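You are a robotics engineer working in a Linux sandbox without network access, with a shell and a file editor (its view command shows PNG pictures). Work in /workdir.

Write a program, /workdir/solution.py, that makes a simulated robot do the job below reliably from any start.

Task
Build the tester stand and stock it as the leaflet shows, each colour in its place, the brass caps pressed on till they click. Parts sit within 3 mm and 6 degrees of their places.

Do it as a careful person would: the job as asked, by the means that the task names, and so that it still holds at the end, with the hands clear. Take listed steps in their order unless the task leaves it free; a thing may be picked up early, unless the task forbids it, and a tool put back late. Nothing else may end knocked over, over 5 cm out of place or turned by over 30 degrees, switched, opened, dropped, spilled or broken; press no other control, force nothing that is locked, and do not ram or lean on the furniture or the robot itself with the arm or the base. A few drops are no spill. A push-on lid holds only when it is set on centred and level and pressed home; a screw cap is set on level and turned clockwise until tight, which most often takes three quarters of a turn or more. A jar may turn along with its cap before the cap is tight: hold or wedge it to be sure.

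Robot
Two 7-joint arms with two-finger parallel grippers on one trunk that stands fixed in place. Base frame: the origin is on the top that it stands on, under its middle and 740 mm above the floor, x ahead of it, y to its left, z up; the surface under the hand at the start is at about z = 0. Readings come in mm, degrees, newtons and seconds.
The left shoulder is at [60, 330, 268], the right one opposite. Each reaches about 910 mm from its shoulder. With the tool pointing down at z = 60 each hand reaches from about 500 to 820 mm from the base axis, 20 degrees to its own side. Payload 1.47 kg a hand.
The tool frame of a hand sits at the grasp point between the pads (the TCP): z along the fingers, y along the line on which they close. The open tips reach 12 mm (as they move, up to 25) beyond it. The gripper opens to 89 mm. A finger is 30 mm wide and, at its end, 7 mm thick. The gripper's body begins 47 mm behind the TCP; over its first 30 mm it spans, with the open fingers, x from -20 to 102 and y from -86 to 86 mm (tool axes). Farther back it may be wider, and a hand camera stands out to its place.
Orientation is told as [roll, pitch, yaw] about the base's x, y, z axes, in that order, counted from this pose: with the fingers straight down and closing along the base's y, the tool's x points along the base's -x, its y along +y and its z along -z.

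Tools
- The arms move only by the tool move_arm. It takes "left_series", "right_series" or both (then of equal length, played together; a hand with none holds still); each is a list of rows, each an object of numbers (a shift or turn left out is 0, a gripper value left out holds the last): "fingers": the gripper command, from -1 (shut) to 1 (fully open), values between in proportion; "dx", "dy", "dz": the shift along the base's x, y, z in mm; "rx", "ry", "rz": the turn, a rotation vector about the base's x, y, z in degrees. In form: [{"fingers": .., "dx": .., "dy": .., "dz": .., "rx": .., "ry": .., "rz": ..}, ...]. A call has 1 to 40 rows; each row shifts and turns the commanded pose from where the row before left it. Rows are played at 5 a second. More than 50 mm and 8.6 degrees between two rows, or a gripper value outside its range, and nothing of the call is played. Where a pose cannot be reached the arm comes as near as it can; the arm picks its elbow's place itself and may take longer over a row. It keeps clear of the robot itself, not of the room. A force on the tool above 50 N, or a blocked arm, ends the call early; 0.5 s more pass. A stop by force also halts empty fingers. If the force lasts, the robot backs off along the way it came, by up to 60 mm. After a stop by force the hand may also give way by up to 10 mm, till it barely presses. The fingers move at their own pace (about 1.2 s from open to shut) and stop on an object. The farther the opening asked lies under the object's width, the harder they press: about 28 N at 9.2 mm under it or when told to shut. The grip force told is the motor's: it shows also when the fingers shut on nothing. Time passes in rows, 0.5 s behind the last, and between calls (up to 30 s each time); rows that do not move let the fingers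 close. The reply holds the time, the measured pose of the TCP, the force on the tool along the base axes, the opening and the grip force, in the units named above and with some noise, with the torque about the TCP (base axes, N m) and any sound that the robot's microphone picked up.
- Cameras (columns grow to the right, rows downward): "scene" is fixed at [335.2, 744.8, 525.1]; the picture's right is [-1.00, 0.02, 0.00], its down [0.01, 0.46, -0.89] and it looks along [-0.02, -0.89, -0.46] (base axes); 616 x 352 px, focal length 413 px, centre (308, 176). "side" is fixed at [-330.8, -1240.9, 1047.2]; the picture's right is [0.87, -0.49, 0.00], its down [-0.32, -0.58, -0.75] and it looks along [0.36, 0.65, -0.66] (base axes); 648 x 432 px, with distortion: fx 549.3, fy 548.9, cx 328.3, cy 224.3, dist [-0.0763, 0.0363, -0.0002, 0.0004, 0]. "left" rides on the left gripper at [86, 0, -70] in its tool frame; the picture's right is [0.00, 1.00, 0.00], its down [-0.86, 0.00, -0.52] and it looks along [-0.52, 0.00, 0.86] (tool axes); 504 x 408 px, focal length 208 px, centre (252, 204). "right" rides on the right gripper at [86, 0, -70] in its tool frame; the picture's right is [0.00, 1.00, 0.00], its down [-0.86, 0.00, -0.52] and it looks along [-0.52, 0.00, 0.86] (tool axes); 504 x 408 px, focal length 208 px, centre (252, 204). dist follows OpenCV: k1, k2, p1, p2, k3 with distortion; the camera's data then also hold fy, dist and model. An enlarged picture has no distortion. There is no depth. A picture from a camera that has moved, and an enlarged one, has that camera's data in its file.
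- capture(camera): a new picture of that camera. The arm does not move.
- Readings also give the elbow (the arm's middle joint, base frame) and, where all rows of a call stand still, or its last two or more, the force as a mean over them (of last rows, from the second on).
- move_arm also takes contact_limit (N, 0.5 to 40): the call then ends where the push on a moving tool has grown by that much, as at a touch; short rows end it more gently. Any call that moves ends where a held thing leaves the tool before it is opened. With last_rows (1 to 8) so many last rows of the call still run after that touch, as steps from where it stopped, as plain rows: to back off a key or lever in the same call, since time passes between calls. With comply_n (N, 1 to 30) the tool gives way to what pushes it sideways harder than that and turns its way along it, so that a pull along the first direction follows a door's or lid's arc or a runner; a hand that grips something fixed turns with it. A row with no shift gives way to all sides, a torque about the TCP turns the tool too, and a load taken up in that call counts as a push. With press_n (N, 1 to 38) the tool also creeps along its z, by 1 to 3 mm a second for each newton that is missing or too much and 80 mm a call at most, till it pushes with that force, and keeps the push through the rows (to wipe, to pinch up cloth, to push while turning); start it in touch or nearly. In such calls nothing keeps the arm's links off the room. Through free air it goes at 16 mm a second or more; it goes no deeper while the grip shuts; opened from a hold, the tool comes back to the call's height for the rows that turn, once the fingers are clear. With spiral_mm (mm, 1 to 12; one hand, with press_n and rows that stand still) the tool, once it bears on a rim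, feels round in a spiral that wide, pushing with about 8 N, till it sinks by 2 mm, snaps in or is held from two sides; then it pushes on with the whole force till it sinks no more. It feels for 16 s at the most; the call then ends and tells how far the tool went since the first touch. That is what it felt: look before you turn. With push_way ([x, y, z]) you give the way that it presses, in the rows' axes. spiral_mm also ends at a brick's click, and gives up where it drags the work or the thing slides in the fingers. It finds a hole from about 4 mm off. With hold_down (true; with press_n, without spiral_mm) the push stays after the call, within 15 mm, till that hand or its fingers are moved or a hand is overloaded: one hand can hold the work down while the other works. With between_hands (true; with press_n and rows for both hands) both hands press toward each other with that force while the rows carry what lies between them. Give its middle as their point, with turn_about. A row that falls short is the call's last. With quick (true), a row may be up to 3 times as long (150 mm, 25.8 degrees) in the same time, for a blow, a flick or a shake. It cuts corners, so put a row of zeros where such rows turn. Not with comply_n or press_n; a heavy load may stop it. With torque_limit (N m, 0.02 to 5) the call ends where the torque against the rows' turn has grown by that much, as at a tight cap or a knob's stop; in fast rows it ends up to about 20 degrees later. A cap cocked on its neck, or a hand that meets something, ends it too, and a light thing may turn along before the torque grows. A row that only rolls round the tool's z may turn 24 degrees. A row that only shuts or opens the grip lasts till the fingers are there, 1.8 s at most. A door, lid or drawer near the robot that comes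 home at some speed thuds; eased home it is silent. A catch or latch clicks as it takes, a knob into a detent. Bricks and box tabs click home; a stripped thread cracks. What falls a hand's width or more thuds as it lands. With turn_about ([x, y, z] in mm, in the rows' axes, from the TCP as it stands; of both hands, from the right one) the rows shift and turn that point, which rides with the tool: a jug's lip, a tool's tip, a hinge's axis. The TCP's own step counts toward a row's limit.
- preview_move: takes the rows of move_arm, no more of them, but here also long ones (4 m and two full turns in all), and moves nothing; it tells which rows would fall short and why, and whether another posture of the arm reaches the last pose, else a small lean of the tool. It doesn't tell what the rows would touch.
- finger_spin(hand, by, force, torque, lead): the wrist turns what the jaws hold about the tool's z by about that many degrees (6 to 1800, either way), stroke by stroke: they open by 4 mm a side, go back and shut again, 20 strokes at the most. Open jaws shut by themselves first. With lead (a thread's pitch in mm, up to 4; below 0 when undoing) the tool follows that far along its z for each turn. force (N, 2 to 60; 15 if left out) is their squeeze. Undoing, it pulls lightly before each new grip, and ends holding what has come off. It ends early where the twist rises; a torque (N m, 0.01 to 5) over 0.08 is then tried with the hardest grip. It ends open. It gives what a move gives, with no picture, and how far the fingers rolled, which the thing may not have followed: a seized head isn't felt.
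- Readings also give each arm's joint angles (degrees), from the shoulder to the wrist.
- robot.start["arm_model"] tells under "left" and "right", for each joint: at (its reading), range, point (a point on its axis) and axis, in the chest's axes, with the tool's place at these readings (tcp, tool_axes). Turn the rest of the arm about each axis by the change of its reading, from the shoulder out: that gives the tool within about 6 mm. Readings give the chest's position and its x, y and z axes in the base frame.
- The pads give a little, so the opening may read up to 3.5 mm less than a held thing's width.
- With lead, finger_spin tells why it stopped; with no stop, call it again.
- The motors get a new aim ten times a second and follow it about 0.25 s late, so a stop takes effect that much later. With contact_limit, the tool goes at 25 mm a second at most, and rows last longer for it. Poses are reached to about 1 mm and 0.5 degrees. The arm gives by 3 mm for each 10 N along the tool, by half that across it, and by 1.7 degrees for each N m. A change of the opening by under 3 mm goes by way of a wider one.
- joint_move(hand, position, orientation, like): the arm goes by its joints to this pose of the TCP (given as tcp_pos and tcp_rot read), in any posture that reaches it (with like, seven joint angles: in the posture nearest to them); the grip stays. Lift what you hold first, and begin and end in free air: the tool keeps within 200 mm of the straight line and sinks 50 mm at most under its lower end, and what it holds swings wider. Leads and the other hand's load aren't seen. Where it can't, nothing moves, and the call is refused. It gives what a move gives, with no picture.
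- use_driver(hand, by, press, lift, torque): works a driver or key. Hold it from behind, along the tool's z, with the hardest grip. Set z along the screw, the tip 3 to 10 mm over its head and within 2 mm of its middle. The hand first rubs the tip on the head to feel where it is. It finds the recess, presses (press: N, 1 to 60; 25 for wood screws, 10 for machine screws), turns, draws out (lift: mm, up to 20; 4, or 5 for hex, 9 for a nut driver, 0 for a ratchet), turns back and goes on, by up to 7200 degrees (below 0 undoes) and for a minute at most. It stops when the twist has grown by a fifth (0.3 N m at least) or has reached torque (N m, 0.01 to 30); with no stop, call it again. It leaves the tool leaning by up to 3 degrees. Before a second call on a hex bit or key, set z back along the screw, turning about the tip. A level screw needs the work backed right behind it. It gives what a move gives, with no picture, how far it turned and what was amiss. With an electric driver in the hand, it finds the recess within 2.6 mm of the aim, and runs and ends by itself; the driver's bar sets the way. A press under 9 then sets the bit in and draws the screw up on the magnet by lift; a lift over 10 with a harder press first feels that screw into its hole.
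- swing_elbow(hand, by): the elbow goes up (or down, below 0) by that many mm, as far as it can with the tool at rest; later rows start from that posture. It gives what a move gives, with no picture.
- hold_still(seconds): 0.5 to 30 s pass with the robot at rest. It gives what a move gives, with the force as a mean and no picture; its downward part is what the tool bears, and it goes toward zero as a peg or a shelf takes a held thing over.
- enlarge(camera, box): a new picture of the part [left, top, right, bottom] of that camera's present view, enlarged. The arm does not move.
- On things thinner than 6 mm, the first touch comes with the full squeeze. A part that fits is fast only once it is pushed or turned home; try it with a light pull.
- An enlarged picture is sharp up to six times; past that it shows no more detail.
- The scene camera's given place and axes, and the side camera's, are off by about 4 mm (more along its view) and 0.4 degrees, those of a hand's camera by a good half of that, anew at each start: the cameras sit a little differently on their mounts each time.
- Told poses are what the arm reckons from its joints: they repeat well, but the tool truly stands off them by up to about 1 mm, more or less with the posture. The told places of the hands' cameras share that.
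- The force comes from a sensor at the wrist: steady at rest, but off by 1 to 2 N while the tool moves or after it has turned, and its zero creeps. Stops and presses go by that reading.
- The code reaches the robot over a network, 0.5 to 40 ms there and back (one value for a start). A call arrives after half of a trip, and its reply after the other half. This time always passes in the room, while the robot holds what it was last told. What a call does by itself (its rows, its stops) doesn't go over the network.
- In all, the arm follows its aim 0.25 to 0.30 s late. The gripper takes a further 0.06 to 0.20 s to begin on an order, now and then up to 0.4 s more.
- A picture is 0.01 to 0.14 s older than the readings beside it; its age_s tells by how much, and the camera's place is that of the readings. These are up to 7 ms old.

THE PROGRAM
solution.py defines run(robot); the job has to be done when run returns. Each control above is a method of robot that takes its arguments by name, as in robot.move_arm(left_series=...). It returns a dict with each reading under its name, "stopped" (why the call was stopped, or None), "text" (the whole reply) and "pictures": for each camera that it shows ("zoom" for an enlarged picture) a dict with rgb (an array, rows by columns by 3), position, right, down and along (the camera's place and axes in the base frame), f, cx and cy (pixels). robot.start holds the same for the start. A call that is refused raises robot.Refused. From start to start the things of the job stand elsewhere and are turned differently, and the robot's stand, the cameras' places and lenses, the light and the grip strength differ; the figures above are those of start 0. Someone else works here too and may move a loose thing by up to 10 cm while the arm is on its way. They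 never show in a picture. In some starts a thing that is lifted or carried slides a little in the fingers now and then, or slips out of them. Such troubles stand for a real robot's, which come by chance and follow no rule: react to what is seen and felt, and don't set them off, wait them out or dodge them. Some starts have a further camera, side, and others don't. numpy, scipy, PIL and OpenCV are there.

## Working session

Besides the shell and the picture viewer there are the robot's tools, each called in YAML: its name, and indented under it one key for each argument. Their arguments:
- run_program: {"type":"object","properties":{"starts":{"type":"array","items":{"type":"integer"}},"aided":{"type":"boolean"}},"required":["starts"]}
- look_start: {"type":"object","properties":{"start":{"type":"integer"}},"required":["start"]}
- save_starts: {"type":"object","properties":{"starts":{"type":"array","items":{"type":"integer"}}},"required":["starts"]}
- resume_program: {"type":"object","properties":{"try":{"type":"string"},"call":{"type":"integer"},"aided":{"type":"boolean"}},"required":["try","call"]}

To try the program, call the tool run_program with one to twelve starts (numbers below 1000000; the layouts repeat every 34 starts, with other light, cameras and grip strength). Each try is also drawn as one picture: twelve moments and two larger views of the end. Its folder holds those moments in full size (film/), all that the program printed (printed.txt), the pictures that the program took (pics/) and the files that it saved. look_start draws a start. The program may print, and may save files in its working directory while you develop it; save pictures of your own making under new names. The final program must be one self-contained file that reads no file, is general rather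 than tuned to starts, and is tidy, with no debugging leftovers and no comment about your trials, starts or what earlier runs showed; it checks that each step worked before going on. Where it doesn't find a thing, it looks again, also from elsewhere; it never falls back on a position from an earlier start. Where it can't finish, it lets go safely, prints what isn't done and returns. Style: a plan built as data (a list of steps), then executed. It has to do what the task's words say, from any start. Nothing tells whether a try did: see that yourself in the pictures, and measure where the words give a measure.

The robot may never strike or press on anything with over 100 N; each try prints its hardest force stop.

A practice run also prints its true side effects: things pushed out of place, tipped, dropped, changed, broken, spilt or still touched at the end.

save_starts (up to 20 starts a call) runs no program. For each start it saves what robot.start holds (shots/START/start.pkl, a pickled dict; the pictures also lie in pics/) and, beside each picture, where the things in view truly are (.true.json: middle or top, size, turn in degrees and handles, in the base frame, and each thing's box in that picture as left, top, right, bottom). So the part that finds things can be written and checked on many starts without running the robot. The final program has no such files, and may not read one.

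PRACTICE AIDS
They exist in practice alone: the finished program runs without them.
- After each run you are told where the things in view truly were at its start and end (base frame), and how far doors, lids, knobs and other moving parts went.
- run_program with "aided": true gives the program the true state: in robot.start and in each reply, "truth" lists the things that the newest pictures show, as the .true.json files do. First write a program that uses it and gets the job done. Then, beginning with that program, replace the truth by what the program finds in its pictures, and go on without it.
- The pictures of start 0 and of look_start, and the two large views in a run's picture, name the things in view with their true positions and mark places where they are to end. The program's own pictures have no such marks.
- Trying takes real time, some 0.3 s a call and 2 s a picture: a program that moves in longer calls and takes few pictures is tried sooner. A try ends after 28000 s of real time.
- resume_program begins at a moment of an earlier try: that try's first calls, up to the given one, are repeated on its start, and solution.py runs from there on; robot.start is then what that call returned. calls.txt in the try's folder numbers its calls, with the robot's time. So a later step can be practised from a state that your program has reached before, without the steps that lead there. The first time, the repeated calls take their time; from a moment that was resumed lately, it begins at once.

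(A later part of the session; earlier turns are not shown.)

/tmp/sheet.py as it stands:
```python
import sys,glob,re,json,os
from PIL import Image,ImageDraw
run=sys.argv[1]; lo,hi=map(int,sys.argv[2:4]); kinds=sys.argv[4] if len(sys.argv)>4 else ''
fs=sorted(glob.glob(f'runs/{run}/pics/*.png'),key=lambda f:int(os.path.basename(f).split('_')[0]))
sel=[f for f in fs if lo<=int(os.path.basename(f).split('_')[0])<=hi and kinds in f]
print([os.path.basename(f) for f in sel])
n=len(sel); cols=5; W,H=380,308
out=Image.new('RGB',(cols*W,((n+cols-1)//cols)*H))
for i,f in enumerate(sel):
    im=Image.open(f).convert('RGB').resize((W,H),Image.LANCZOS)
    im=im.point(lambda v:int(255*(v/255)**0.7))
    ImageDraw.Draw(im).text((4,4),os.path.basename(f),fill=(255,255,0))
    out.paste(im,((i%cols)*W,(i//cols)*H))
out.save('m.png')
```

View /workdir/e1.png

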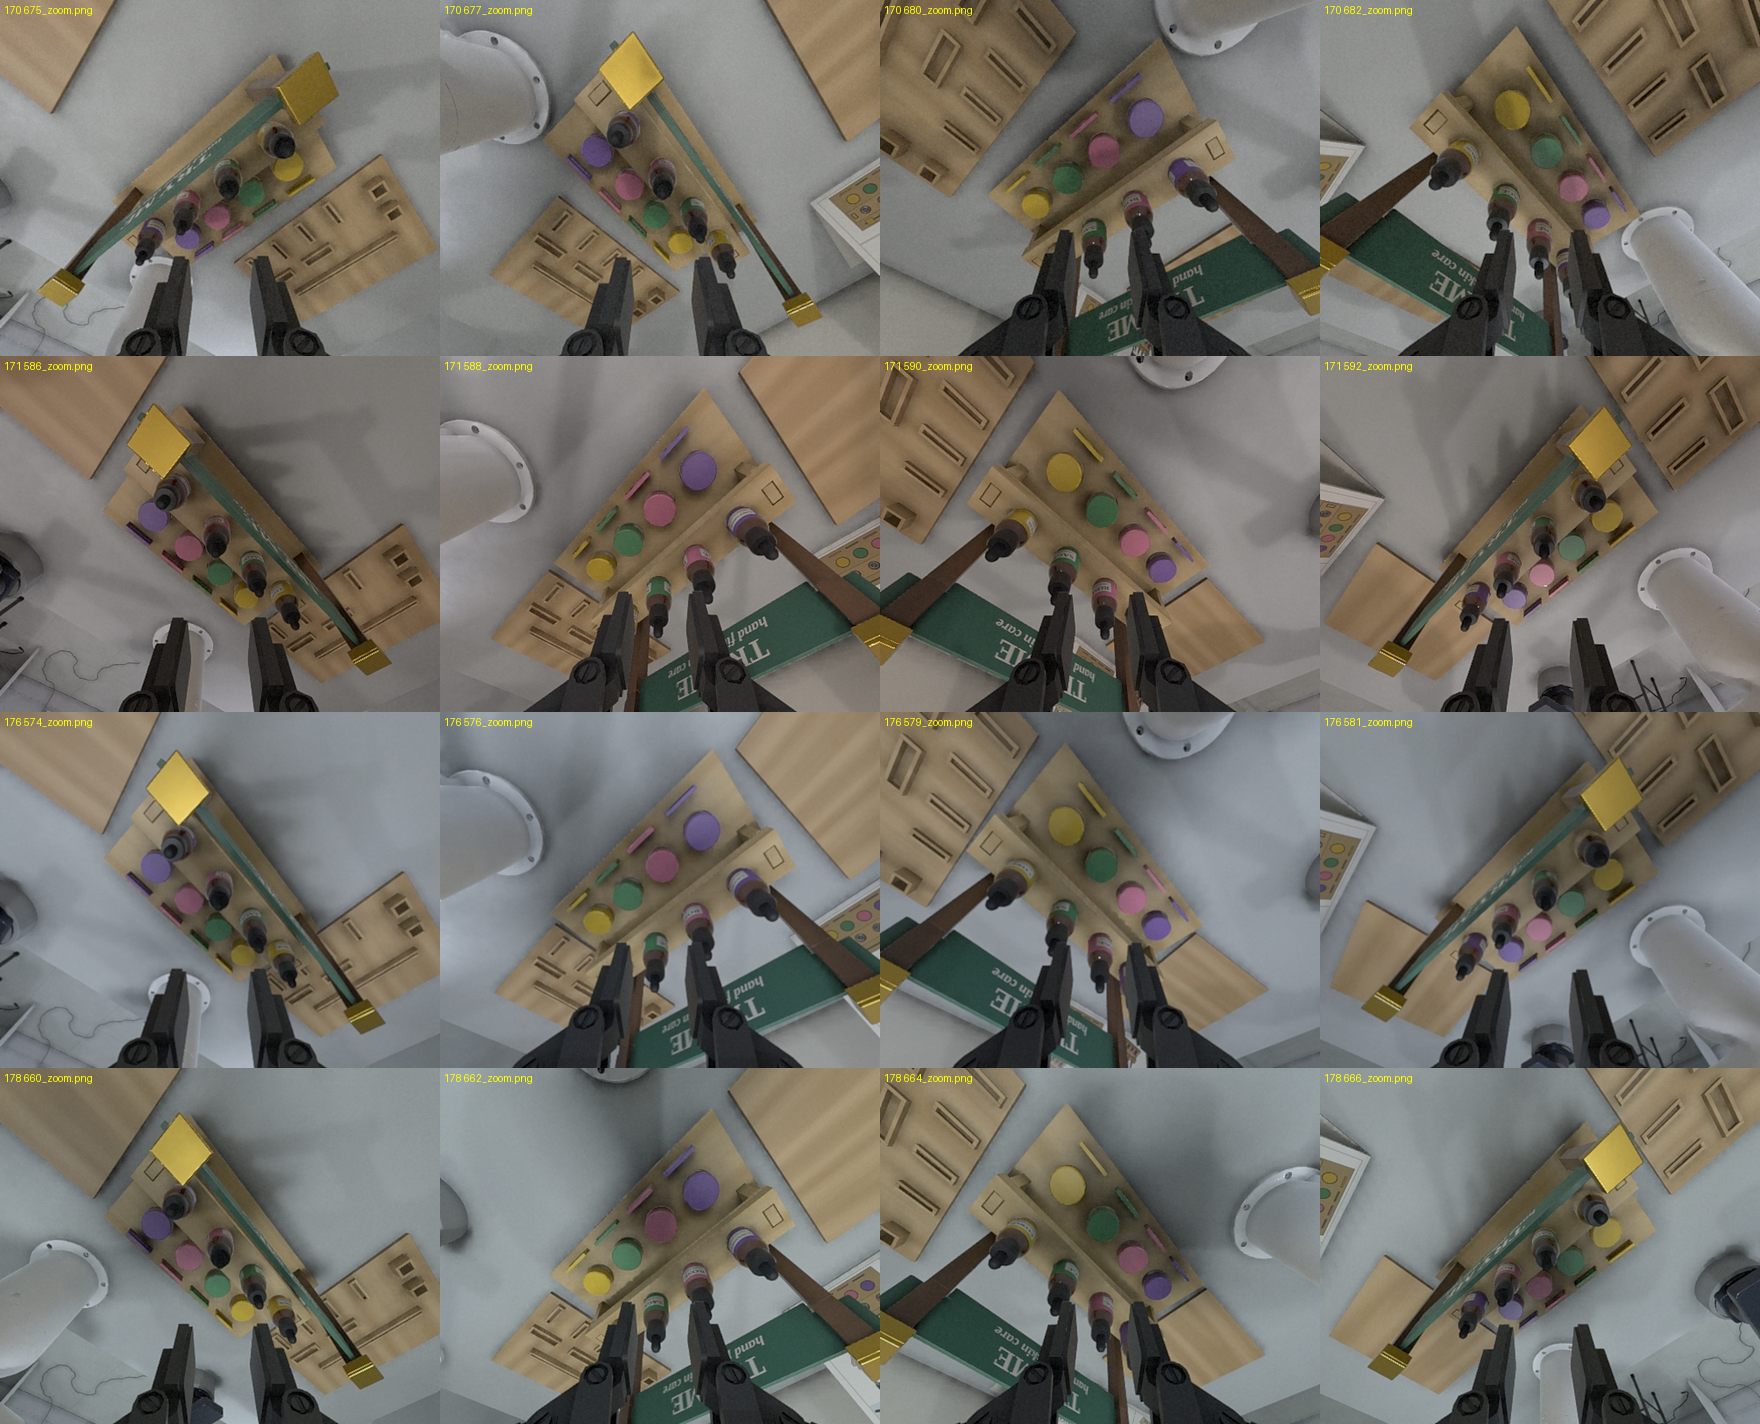

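View /workdir/e2.png

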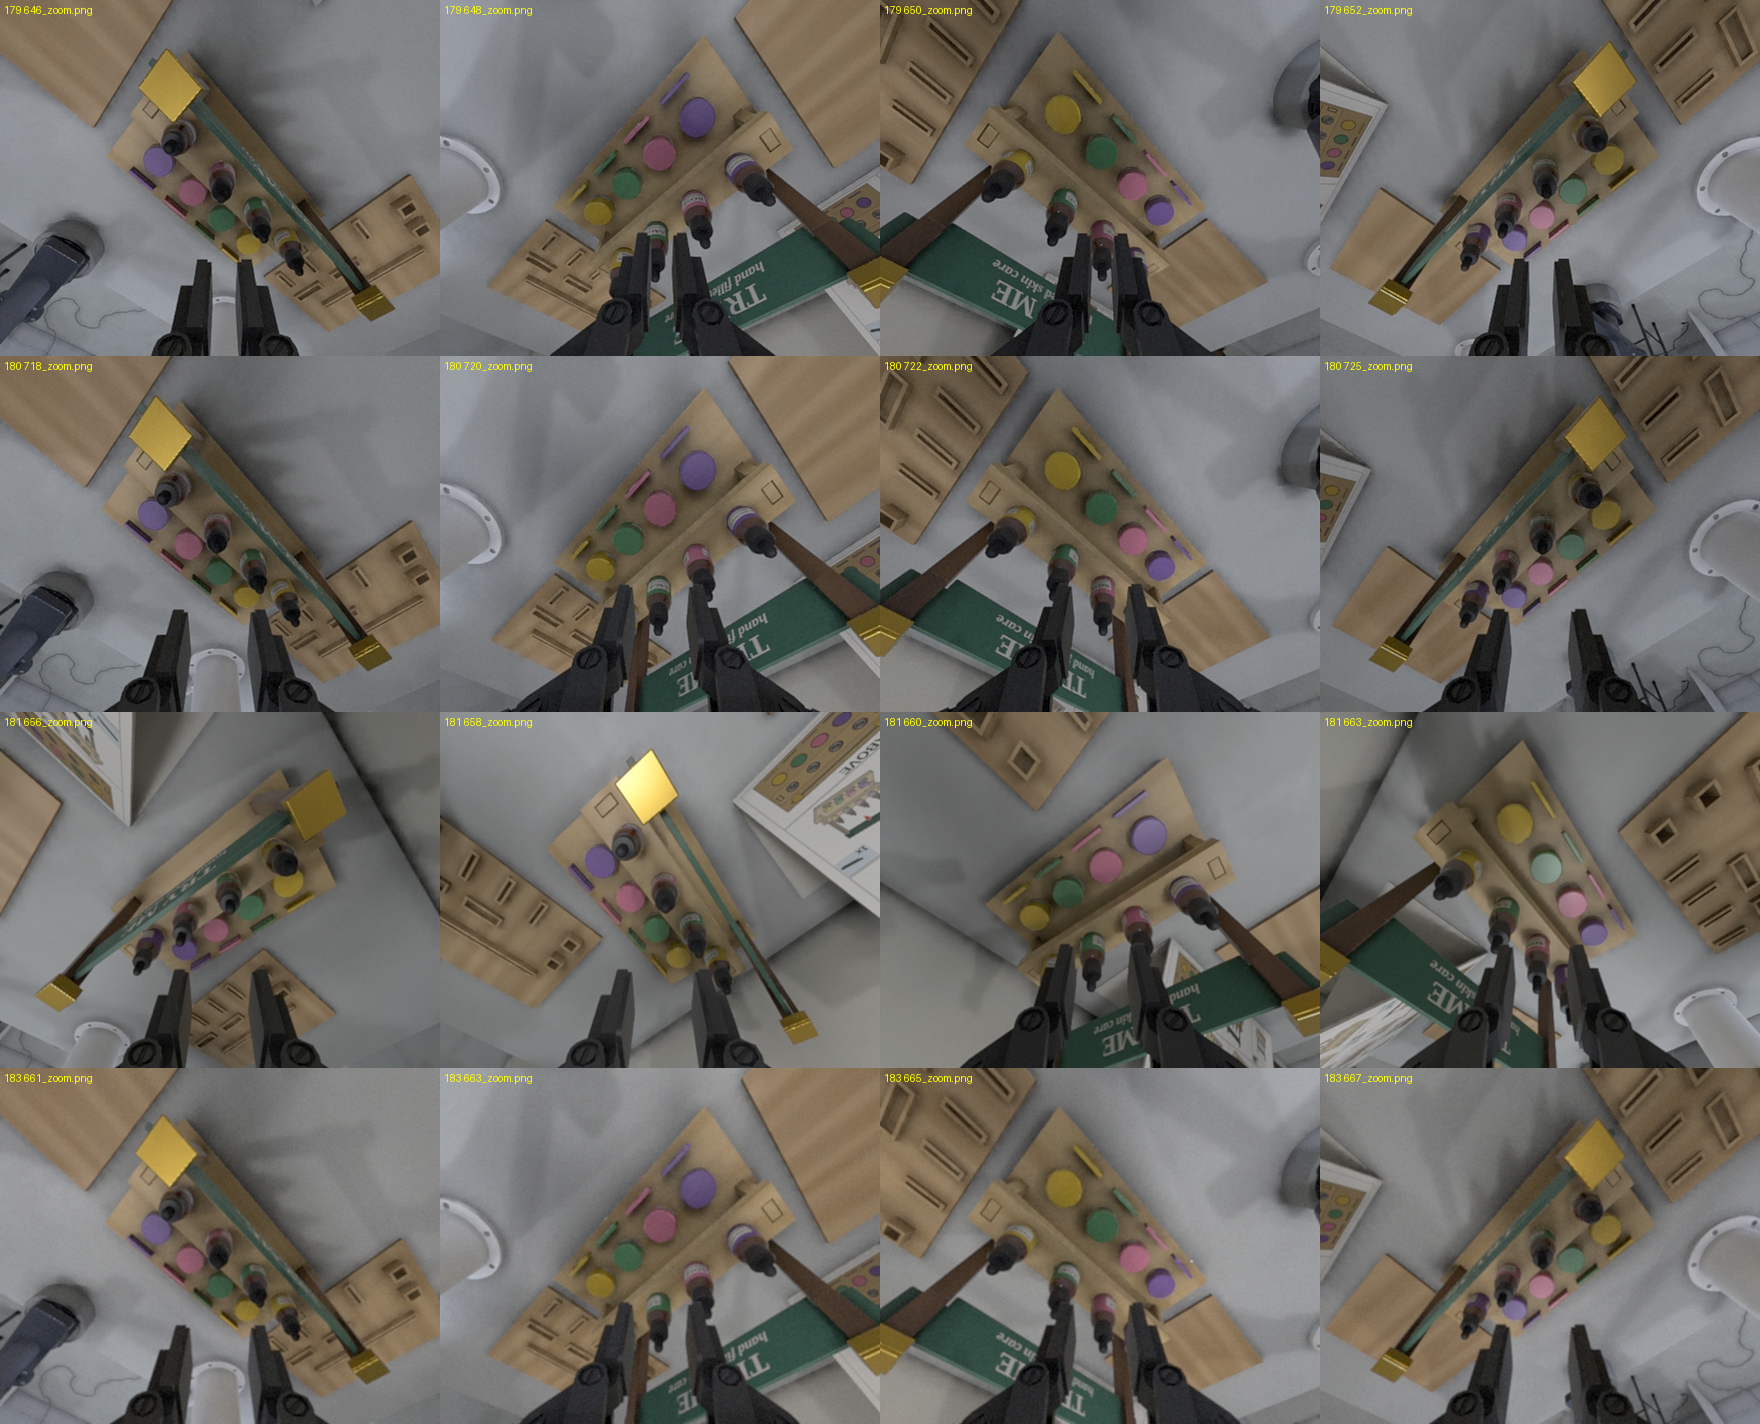

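View /workdir/e3.png

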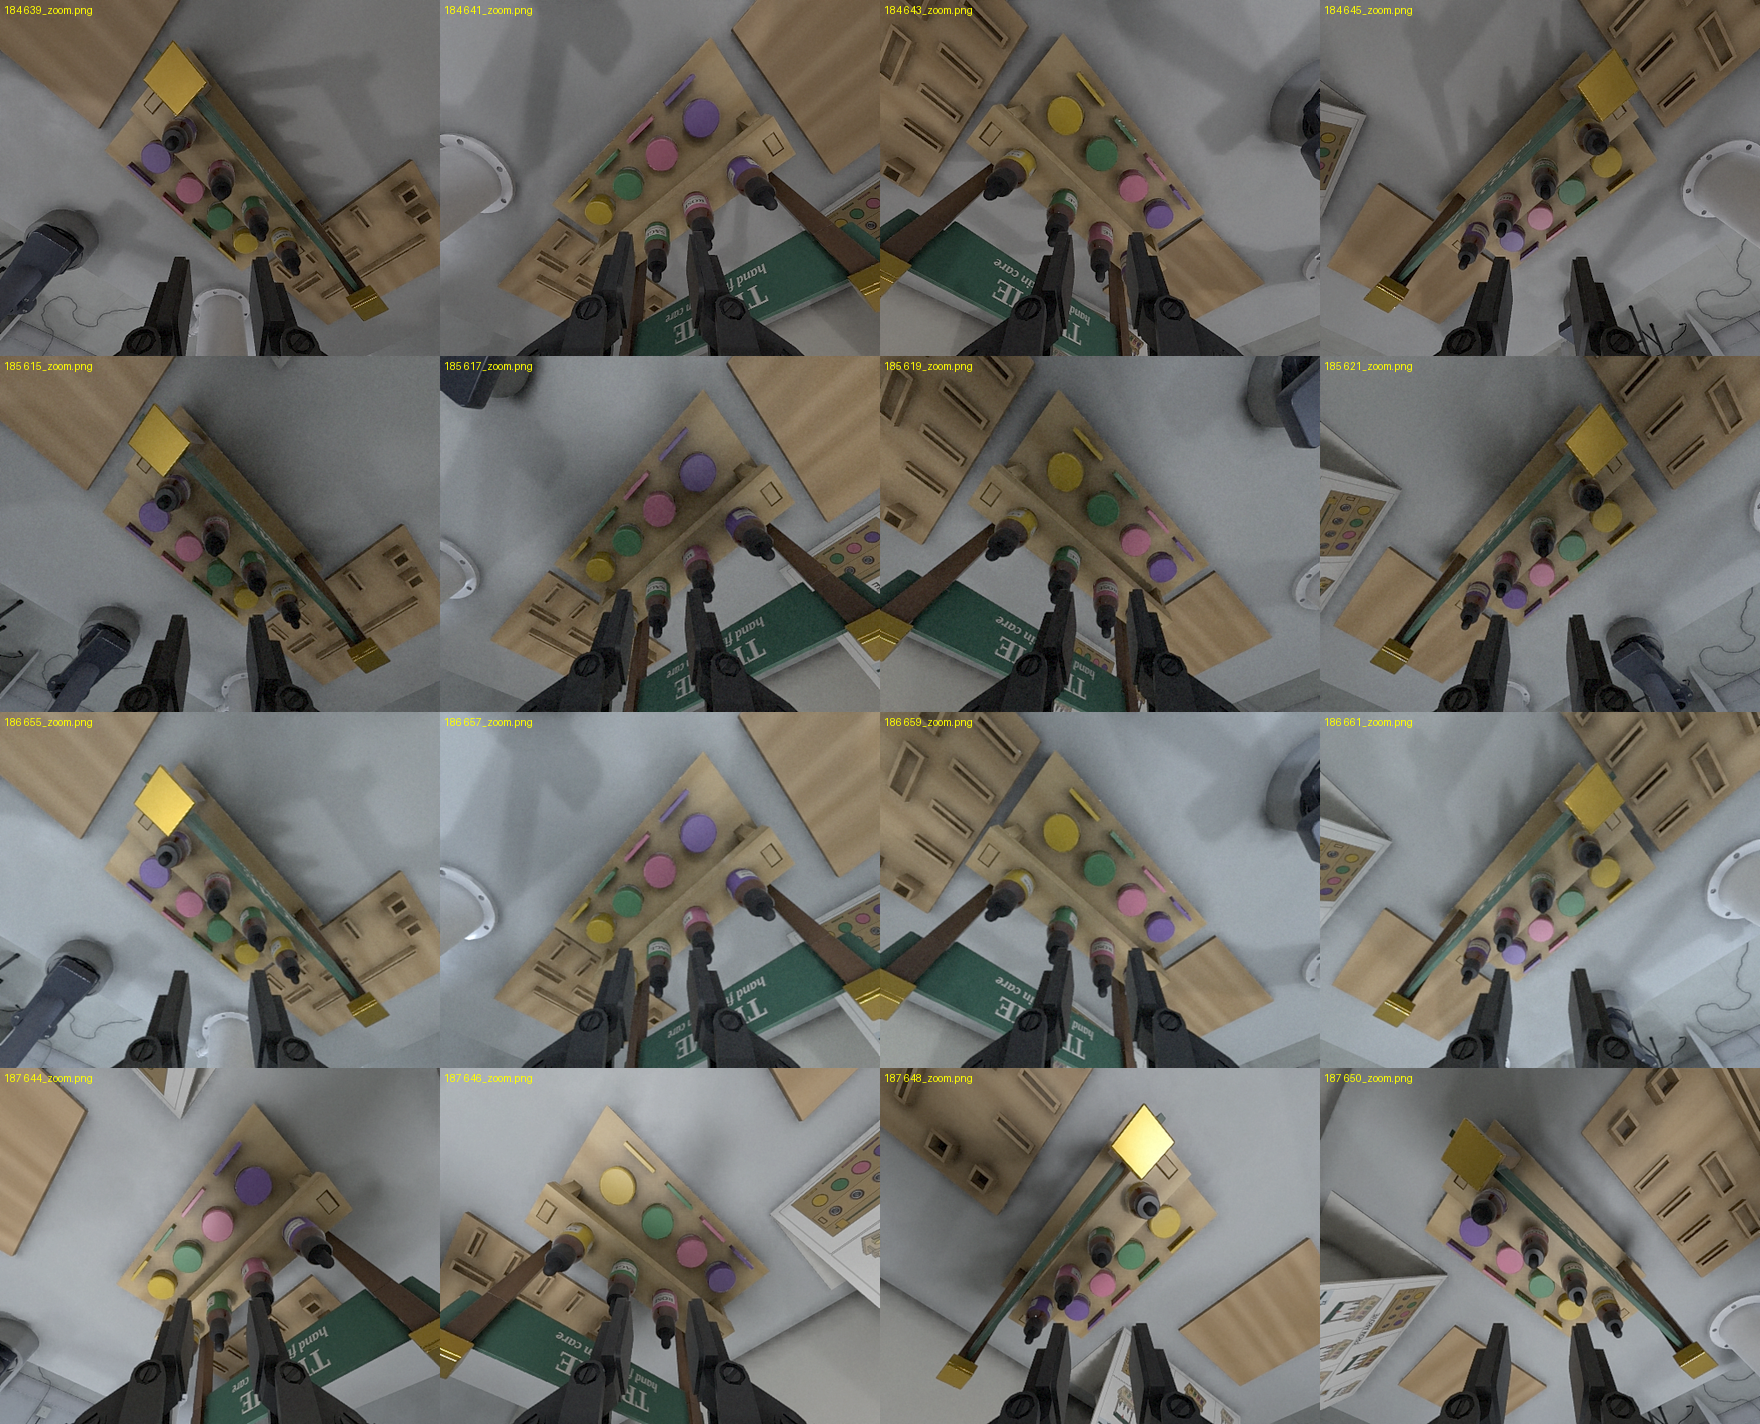

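```bash
cd /workdir && head -c 1200 runs/039_start183/calls.txt; echo; for s in 170 171 176 178 179 180 181 183 184 185 186 187; do echo $s clicks $(grep -ci click runs/039_start$s/calls.txt) thuds $(grep -ci thud runs/039_start$s/calls.txt); done; grep -n "click" solution.py | head -20; ls runs/039_start183/pics/*.png | wc -l
```

```text
1 0.1 s capture
2 0.1 s capture
3 3.7 s joint_move
4 5.0 s joint_move
5 7.7 s joint_move
6 7.7 s enlarge
7 10.0 s joint_move
8 11.8 s joint_move
9 11.8 s enlarge
10 16.8 s joint_move
11 16.9 s enlarge
12 19.1 s joint_move
13 19.1 s enlarge
14 23.4 s joint_move
15 25.6 s joint_move
16 27.9 s joint_move
17 28.0 s enlarge
18 29.9 s joint_move
19 32.0 s joint_move
20 32.0 s enlarge
21 37.1 s joint_move
22 37.1 s enlarge
23 38.7 s joint_move
24 38.8 s enlarge
25 72.2 s joint_move
26 72.2 s capture
27 74.6 s joint_move
28 74.7 s capture
29 77.0 s joint_move
30 77.0 s capture
31 82.5 s joint_move
32 82.6 s capture
33 85.8 s joint_move
34 88.8 s joint_move
35 90.1 s joint_move
36 90.1 s capture
37 96.7 s joint_move
38 96.8 s capture
39 99.3 s joint_move
40 99.4 s capture
41 101.8 s joint_move
42 101.8 s capture
43 105.8 s joint_move
44 107.9 s joint_move
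45 110.8 s joint_move
46 112.2 s joint_move
47 112.2 s capture
48 112.3 s enlarge
49 115.4 s move_arm
50 115.4 s enlarge
51 117.6 s move_arm
52 119.5 s move_arm
53 121.6 s move_arm
54 124.0 s joint_move
55 125.3 s joint_move
56 125.3 s capture
57 125.4 s enlarge
58 130.1 s move_arm
59 130.1 s capture
60 130.1 s enlarge
61 131.1 s move_arm

170 clicks 0 thuds 0
171 clicks 0 thuds 0
176 clicks 0 thuds 0
178 clicks 0 thuds 0
179 clicks 0 thuds 0
180 clicks 0 thuds 0
181 clicks 0 thuds 0
183 clicks 0 thuds 0
184 clicks 0 thuds 0
185 clicks 0 thuds 0
186 clicks 0 thuds 0
187 clicks 0 thuds 0
1076:        self.things, self.keep_out, self.clicked = [], [], False
1081:        self.clicked |= bool(re.search(r"heard:.*(click|snap)", reply.get("text", "")))
1941:    It is pressed home with the first of `forces`; with the others in turn, if it has to click.
1946:    def __init__(self, kind, colour, seat, depth, bearers=(), forces=(8,), click=False, pecks=PECKS):
1948:        self.bearers, self.forces, self.click, self.pecks = bearers, forces, click, pecks
1951:        self.clicked, self.tries, self.setbacks = False, 0, 0
2074:            step.clicked &= step.thing is not None
2075:        done = [step for step in steps if step.thing and step.click == step.clicked]
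2076:        self.locked = [fast.thing for step in done for fast in ([step] if step.click else step.bearers)]
2228:        if step.click:
2229:            return self.clicked
2241:        while not (step.click and self.clicked):
2257:            if -3 < self.proud(arm, step) < step.depth - 4 and not (k and self.clicked):
2268:        thing, taken, self.clicked = arm.load, arm.hold, False
2278:                thing.pose, thing.socket, step.clicked = step.socket.pose(), step.socket, step.click
2291:        if step.clicked:
2326:        if not step.click and any(thing.socket is step.socket for thing in loose):
2330:        if any(lid.clicked for lid in step.lids):
237
```

```bash
cd /workdir && awk '{print}' runs/039_start183/calls.txt | sed -n '150,300p' | cut -c1-170
```

```text
150 263.2 s capture
151 263.2 s enlarge
152 265.8 s move_arm
153 265.8 s capture
154 265.9 s enlarge
155 266.9 s move_arm
156 267.6 s move_arm
157 268.4 s move_arm
158 273.4 s move_arm
159 274.8 s move_arm
160 275.5 s joint_move
161 276.6 s move_arm
162 278.6 s move_arm
163 278.6 s capture
164 278.7 s enlarge
165 281.8 s joint_move
166 281.8 s capture
167 281.9 s enlarge
168 286.6 s move_arm
169 286.6 s enlarge
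170 289.2 s move_arm
171 290.5 s move_arm
172 292.7 s move_arm
173 294.6 s joint_move
174 295.5 s joint_move
175 295.6 s capture
176 295.6 s enlarge
177 298.6 s move_arm
178 298.6 s capture
179 298.6 s enlarge
180 304.1 s move_arm
181 305.4 s move_arm
182 306.2 s joint_move
183 307.3 s move_arm
184 309.2 s move_arm
185 309.3 s capture
186 309.3 s enlarge
187 312.8 s joint_move
188 315.5 s joint_move
189 315.6 s enlarge
190 317.6 s joint_move
191 319.7 s joint_move
192 319.7 s enlarge
193 322.0 s joint_move
194 326.6 s joint_move
195 326.6 s enlarge
196 328.7 s joint_move
197 329.9 s joint_move
198 329.9 s enlarge
199 360.5 s move_arm
200 360.5 s capture
201 363.1 s joint_move
202 363.1 s enlarge
203 365.7 s joint_move
204 365.7 s enlarge
205 371.7 s joint_move
206 371.7 s enlarge
207 374.2 s joint_move
208 374.2 s enlarge
209 403.0 s joint_move
210 404.8 s joint_move
211 407.6 s joint_move
212 407.6 s enlarge
213 409.4 s move_arm
214 409.4 s capture
215 411.4 s joint_move
216 413.4 s joint_move
217 416.5 s joint_move
218 416.5 s enlarge
219 419.0 s joint_move
220 419.0 s enlarge
221 424.9 s joint_move
222 424.9 s enlarge
223 427.3 s joint_move
224 427.3 s enlarge
225 452.5 s joint_move
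226 455.1 s joint_move
227 457.8 s joint_move
228 460.0 s joint_move
229 460.0 s enlarge
230 461.7 s move_arm
231 461.7 s capture
232 472.5 s joint_move
233 475.4 s joint_move
234 478.5 s joint_move
235 478.6 s enlarge
236 482.3 s joint_move
237 482.3 s enlarge
238 484.8 s joint_move
239 484.8 s enlarge
240 488.5 s joint_move
241 489.6 s joint_move
242 494.3 s joint_move
243 494.3 s enlarge
244 496.4 s joint_move
245 496.4 s enlarge
246 502.3 s joint_move
247 502.3 s enlarge
248 504.6 s joint_move
249 504.6 s enlarge
250 529.6 s joint_move
251 531.8 s joint_move
252 534.4 s joint_move
253 534.4 s enlarge
254 537.0 s joint_move
255 537.1 s enlarge
256 542.6 s joint_move
257 542.6 s enlarge
258 545.2 s joint_move
259 545.2 s enlarge
260 562.9 s joint_move
261 563.0 s enlarge
262 566.1 s move_arm
263 566.2 s enlarge
264 568.9 s move_arm
265 570.2 s move_arm
266 572.3 s move_arm
267 574.3 s joint_move
268 576.9 s joint_move
269 577.8 s joint_move
270 577.8 s capture
271 577.9 s enlarge
272 581.4 s move_arm
273 581.4 s capture
274 581.4 s enlarge
275 586.7 s move_arm
276 588.0 s move_arm
277 588.8 s joint_move
278 589.7 s move_arm
279 591.7 s move_arm
280 591.7 s capture
281 591.7 s enlarge
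282 595.0 s joint_move
283 595.0 s enlarge
284 597.6 s joint_move
285 597.7 s enlarge
286 603.3 s joint_move
287 603.4 s enlarge
288 606.5 s joint_move
289 606.6 s enlarge
290 623.5 s joint_move
291 623.6 s capture
292 623.7 s enlarge
293 627.9 s move_arm
294 627.9 s enlarge
295 630.4 s move_arm
296 631.8 s move_arm
297 633.9 s move_arm
298 636.0 s joint_move
299 637.3 s joint_move
300 637.3 s capture
```

```bash
cd /workdir && ls runs/039_start183/pics/*.png | sed 's/.*\///' | sort -n | awk -F_ '$1>=195 && $1<=300' | tr '\n' ' '; python3 /tmp/sheet.py 039_start183 200 290 zoom
```

```text
195_zoom.png 197_zoom.png 204_right.png 205_zoom.png 207_right.png 208_zoom.png 214_right.png 215_zoom.png 219_zoom.png 222_zoom.png 225_zoom.png 229_zoom.png 232_left.png 234_zoom.png 236_zoom.png 238_zoom.png 240_zoom.png 245_zoom.png 247_right.png 251_zoom.png 253_zoom.png 256_zoom.png 258_zoom.png 264_zoom.png 266_right.png 271_zoom.png 273_zoom.png 275_zoom.png 279_zoom.png 281_zoom.png 283_zoom.png 286_zoom.png 291_zoom.png 293_zoom.png 295_zoom.png 297_zoom.png 300_zoom.png ['205_zoom.png', '208_zoom.png', '215_zoom.png', '219_zoom.png', '222_zoom.png', '225_zoom.png', '229_zoom.png', '234_zoom.png', '236_zoom.png', '238_zoom.png', '240_zoom.png', '245_zoom.png', '251_zoom.png', '253_zoom.png', '256_zoom.png', '258_zoom.png', '264_zoom.png', '271_zoom.png', '273_zoom.png', '275_zoom.png', '279_zoom.png', '281_zoom.png', '283_zoom.png', '286_zoom.png']
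```

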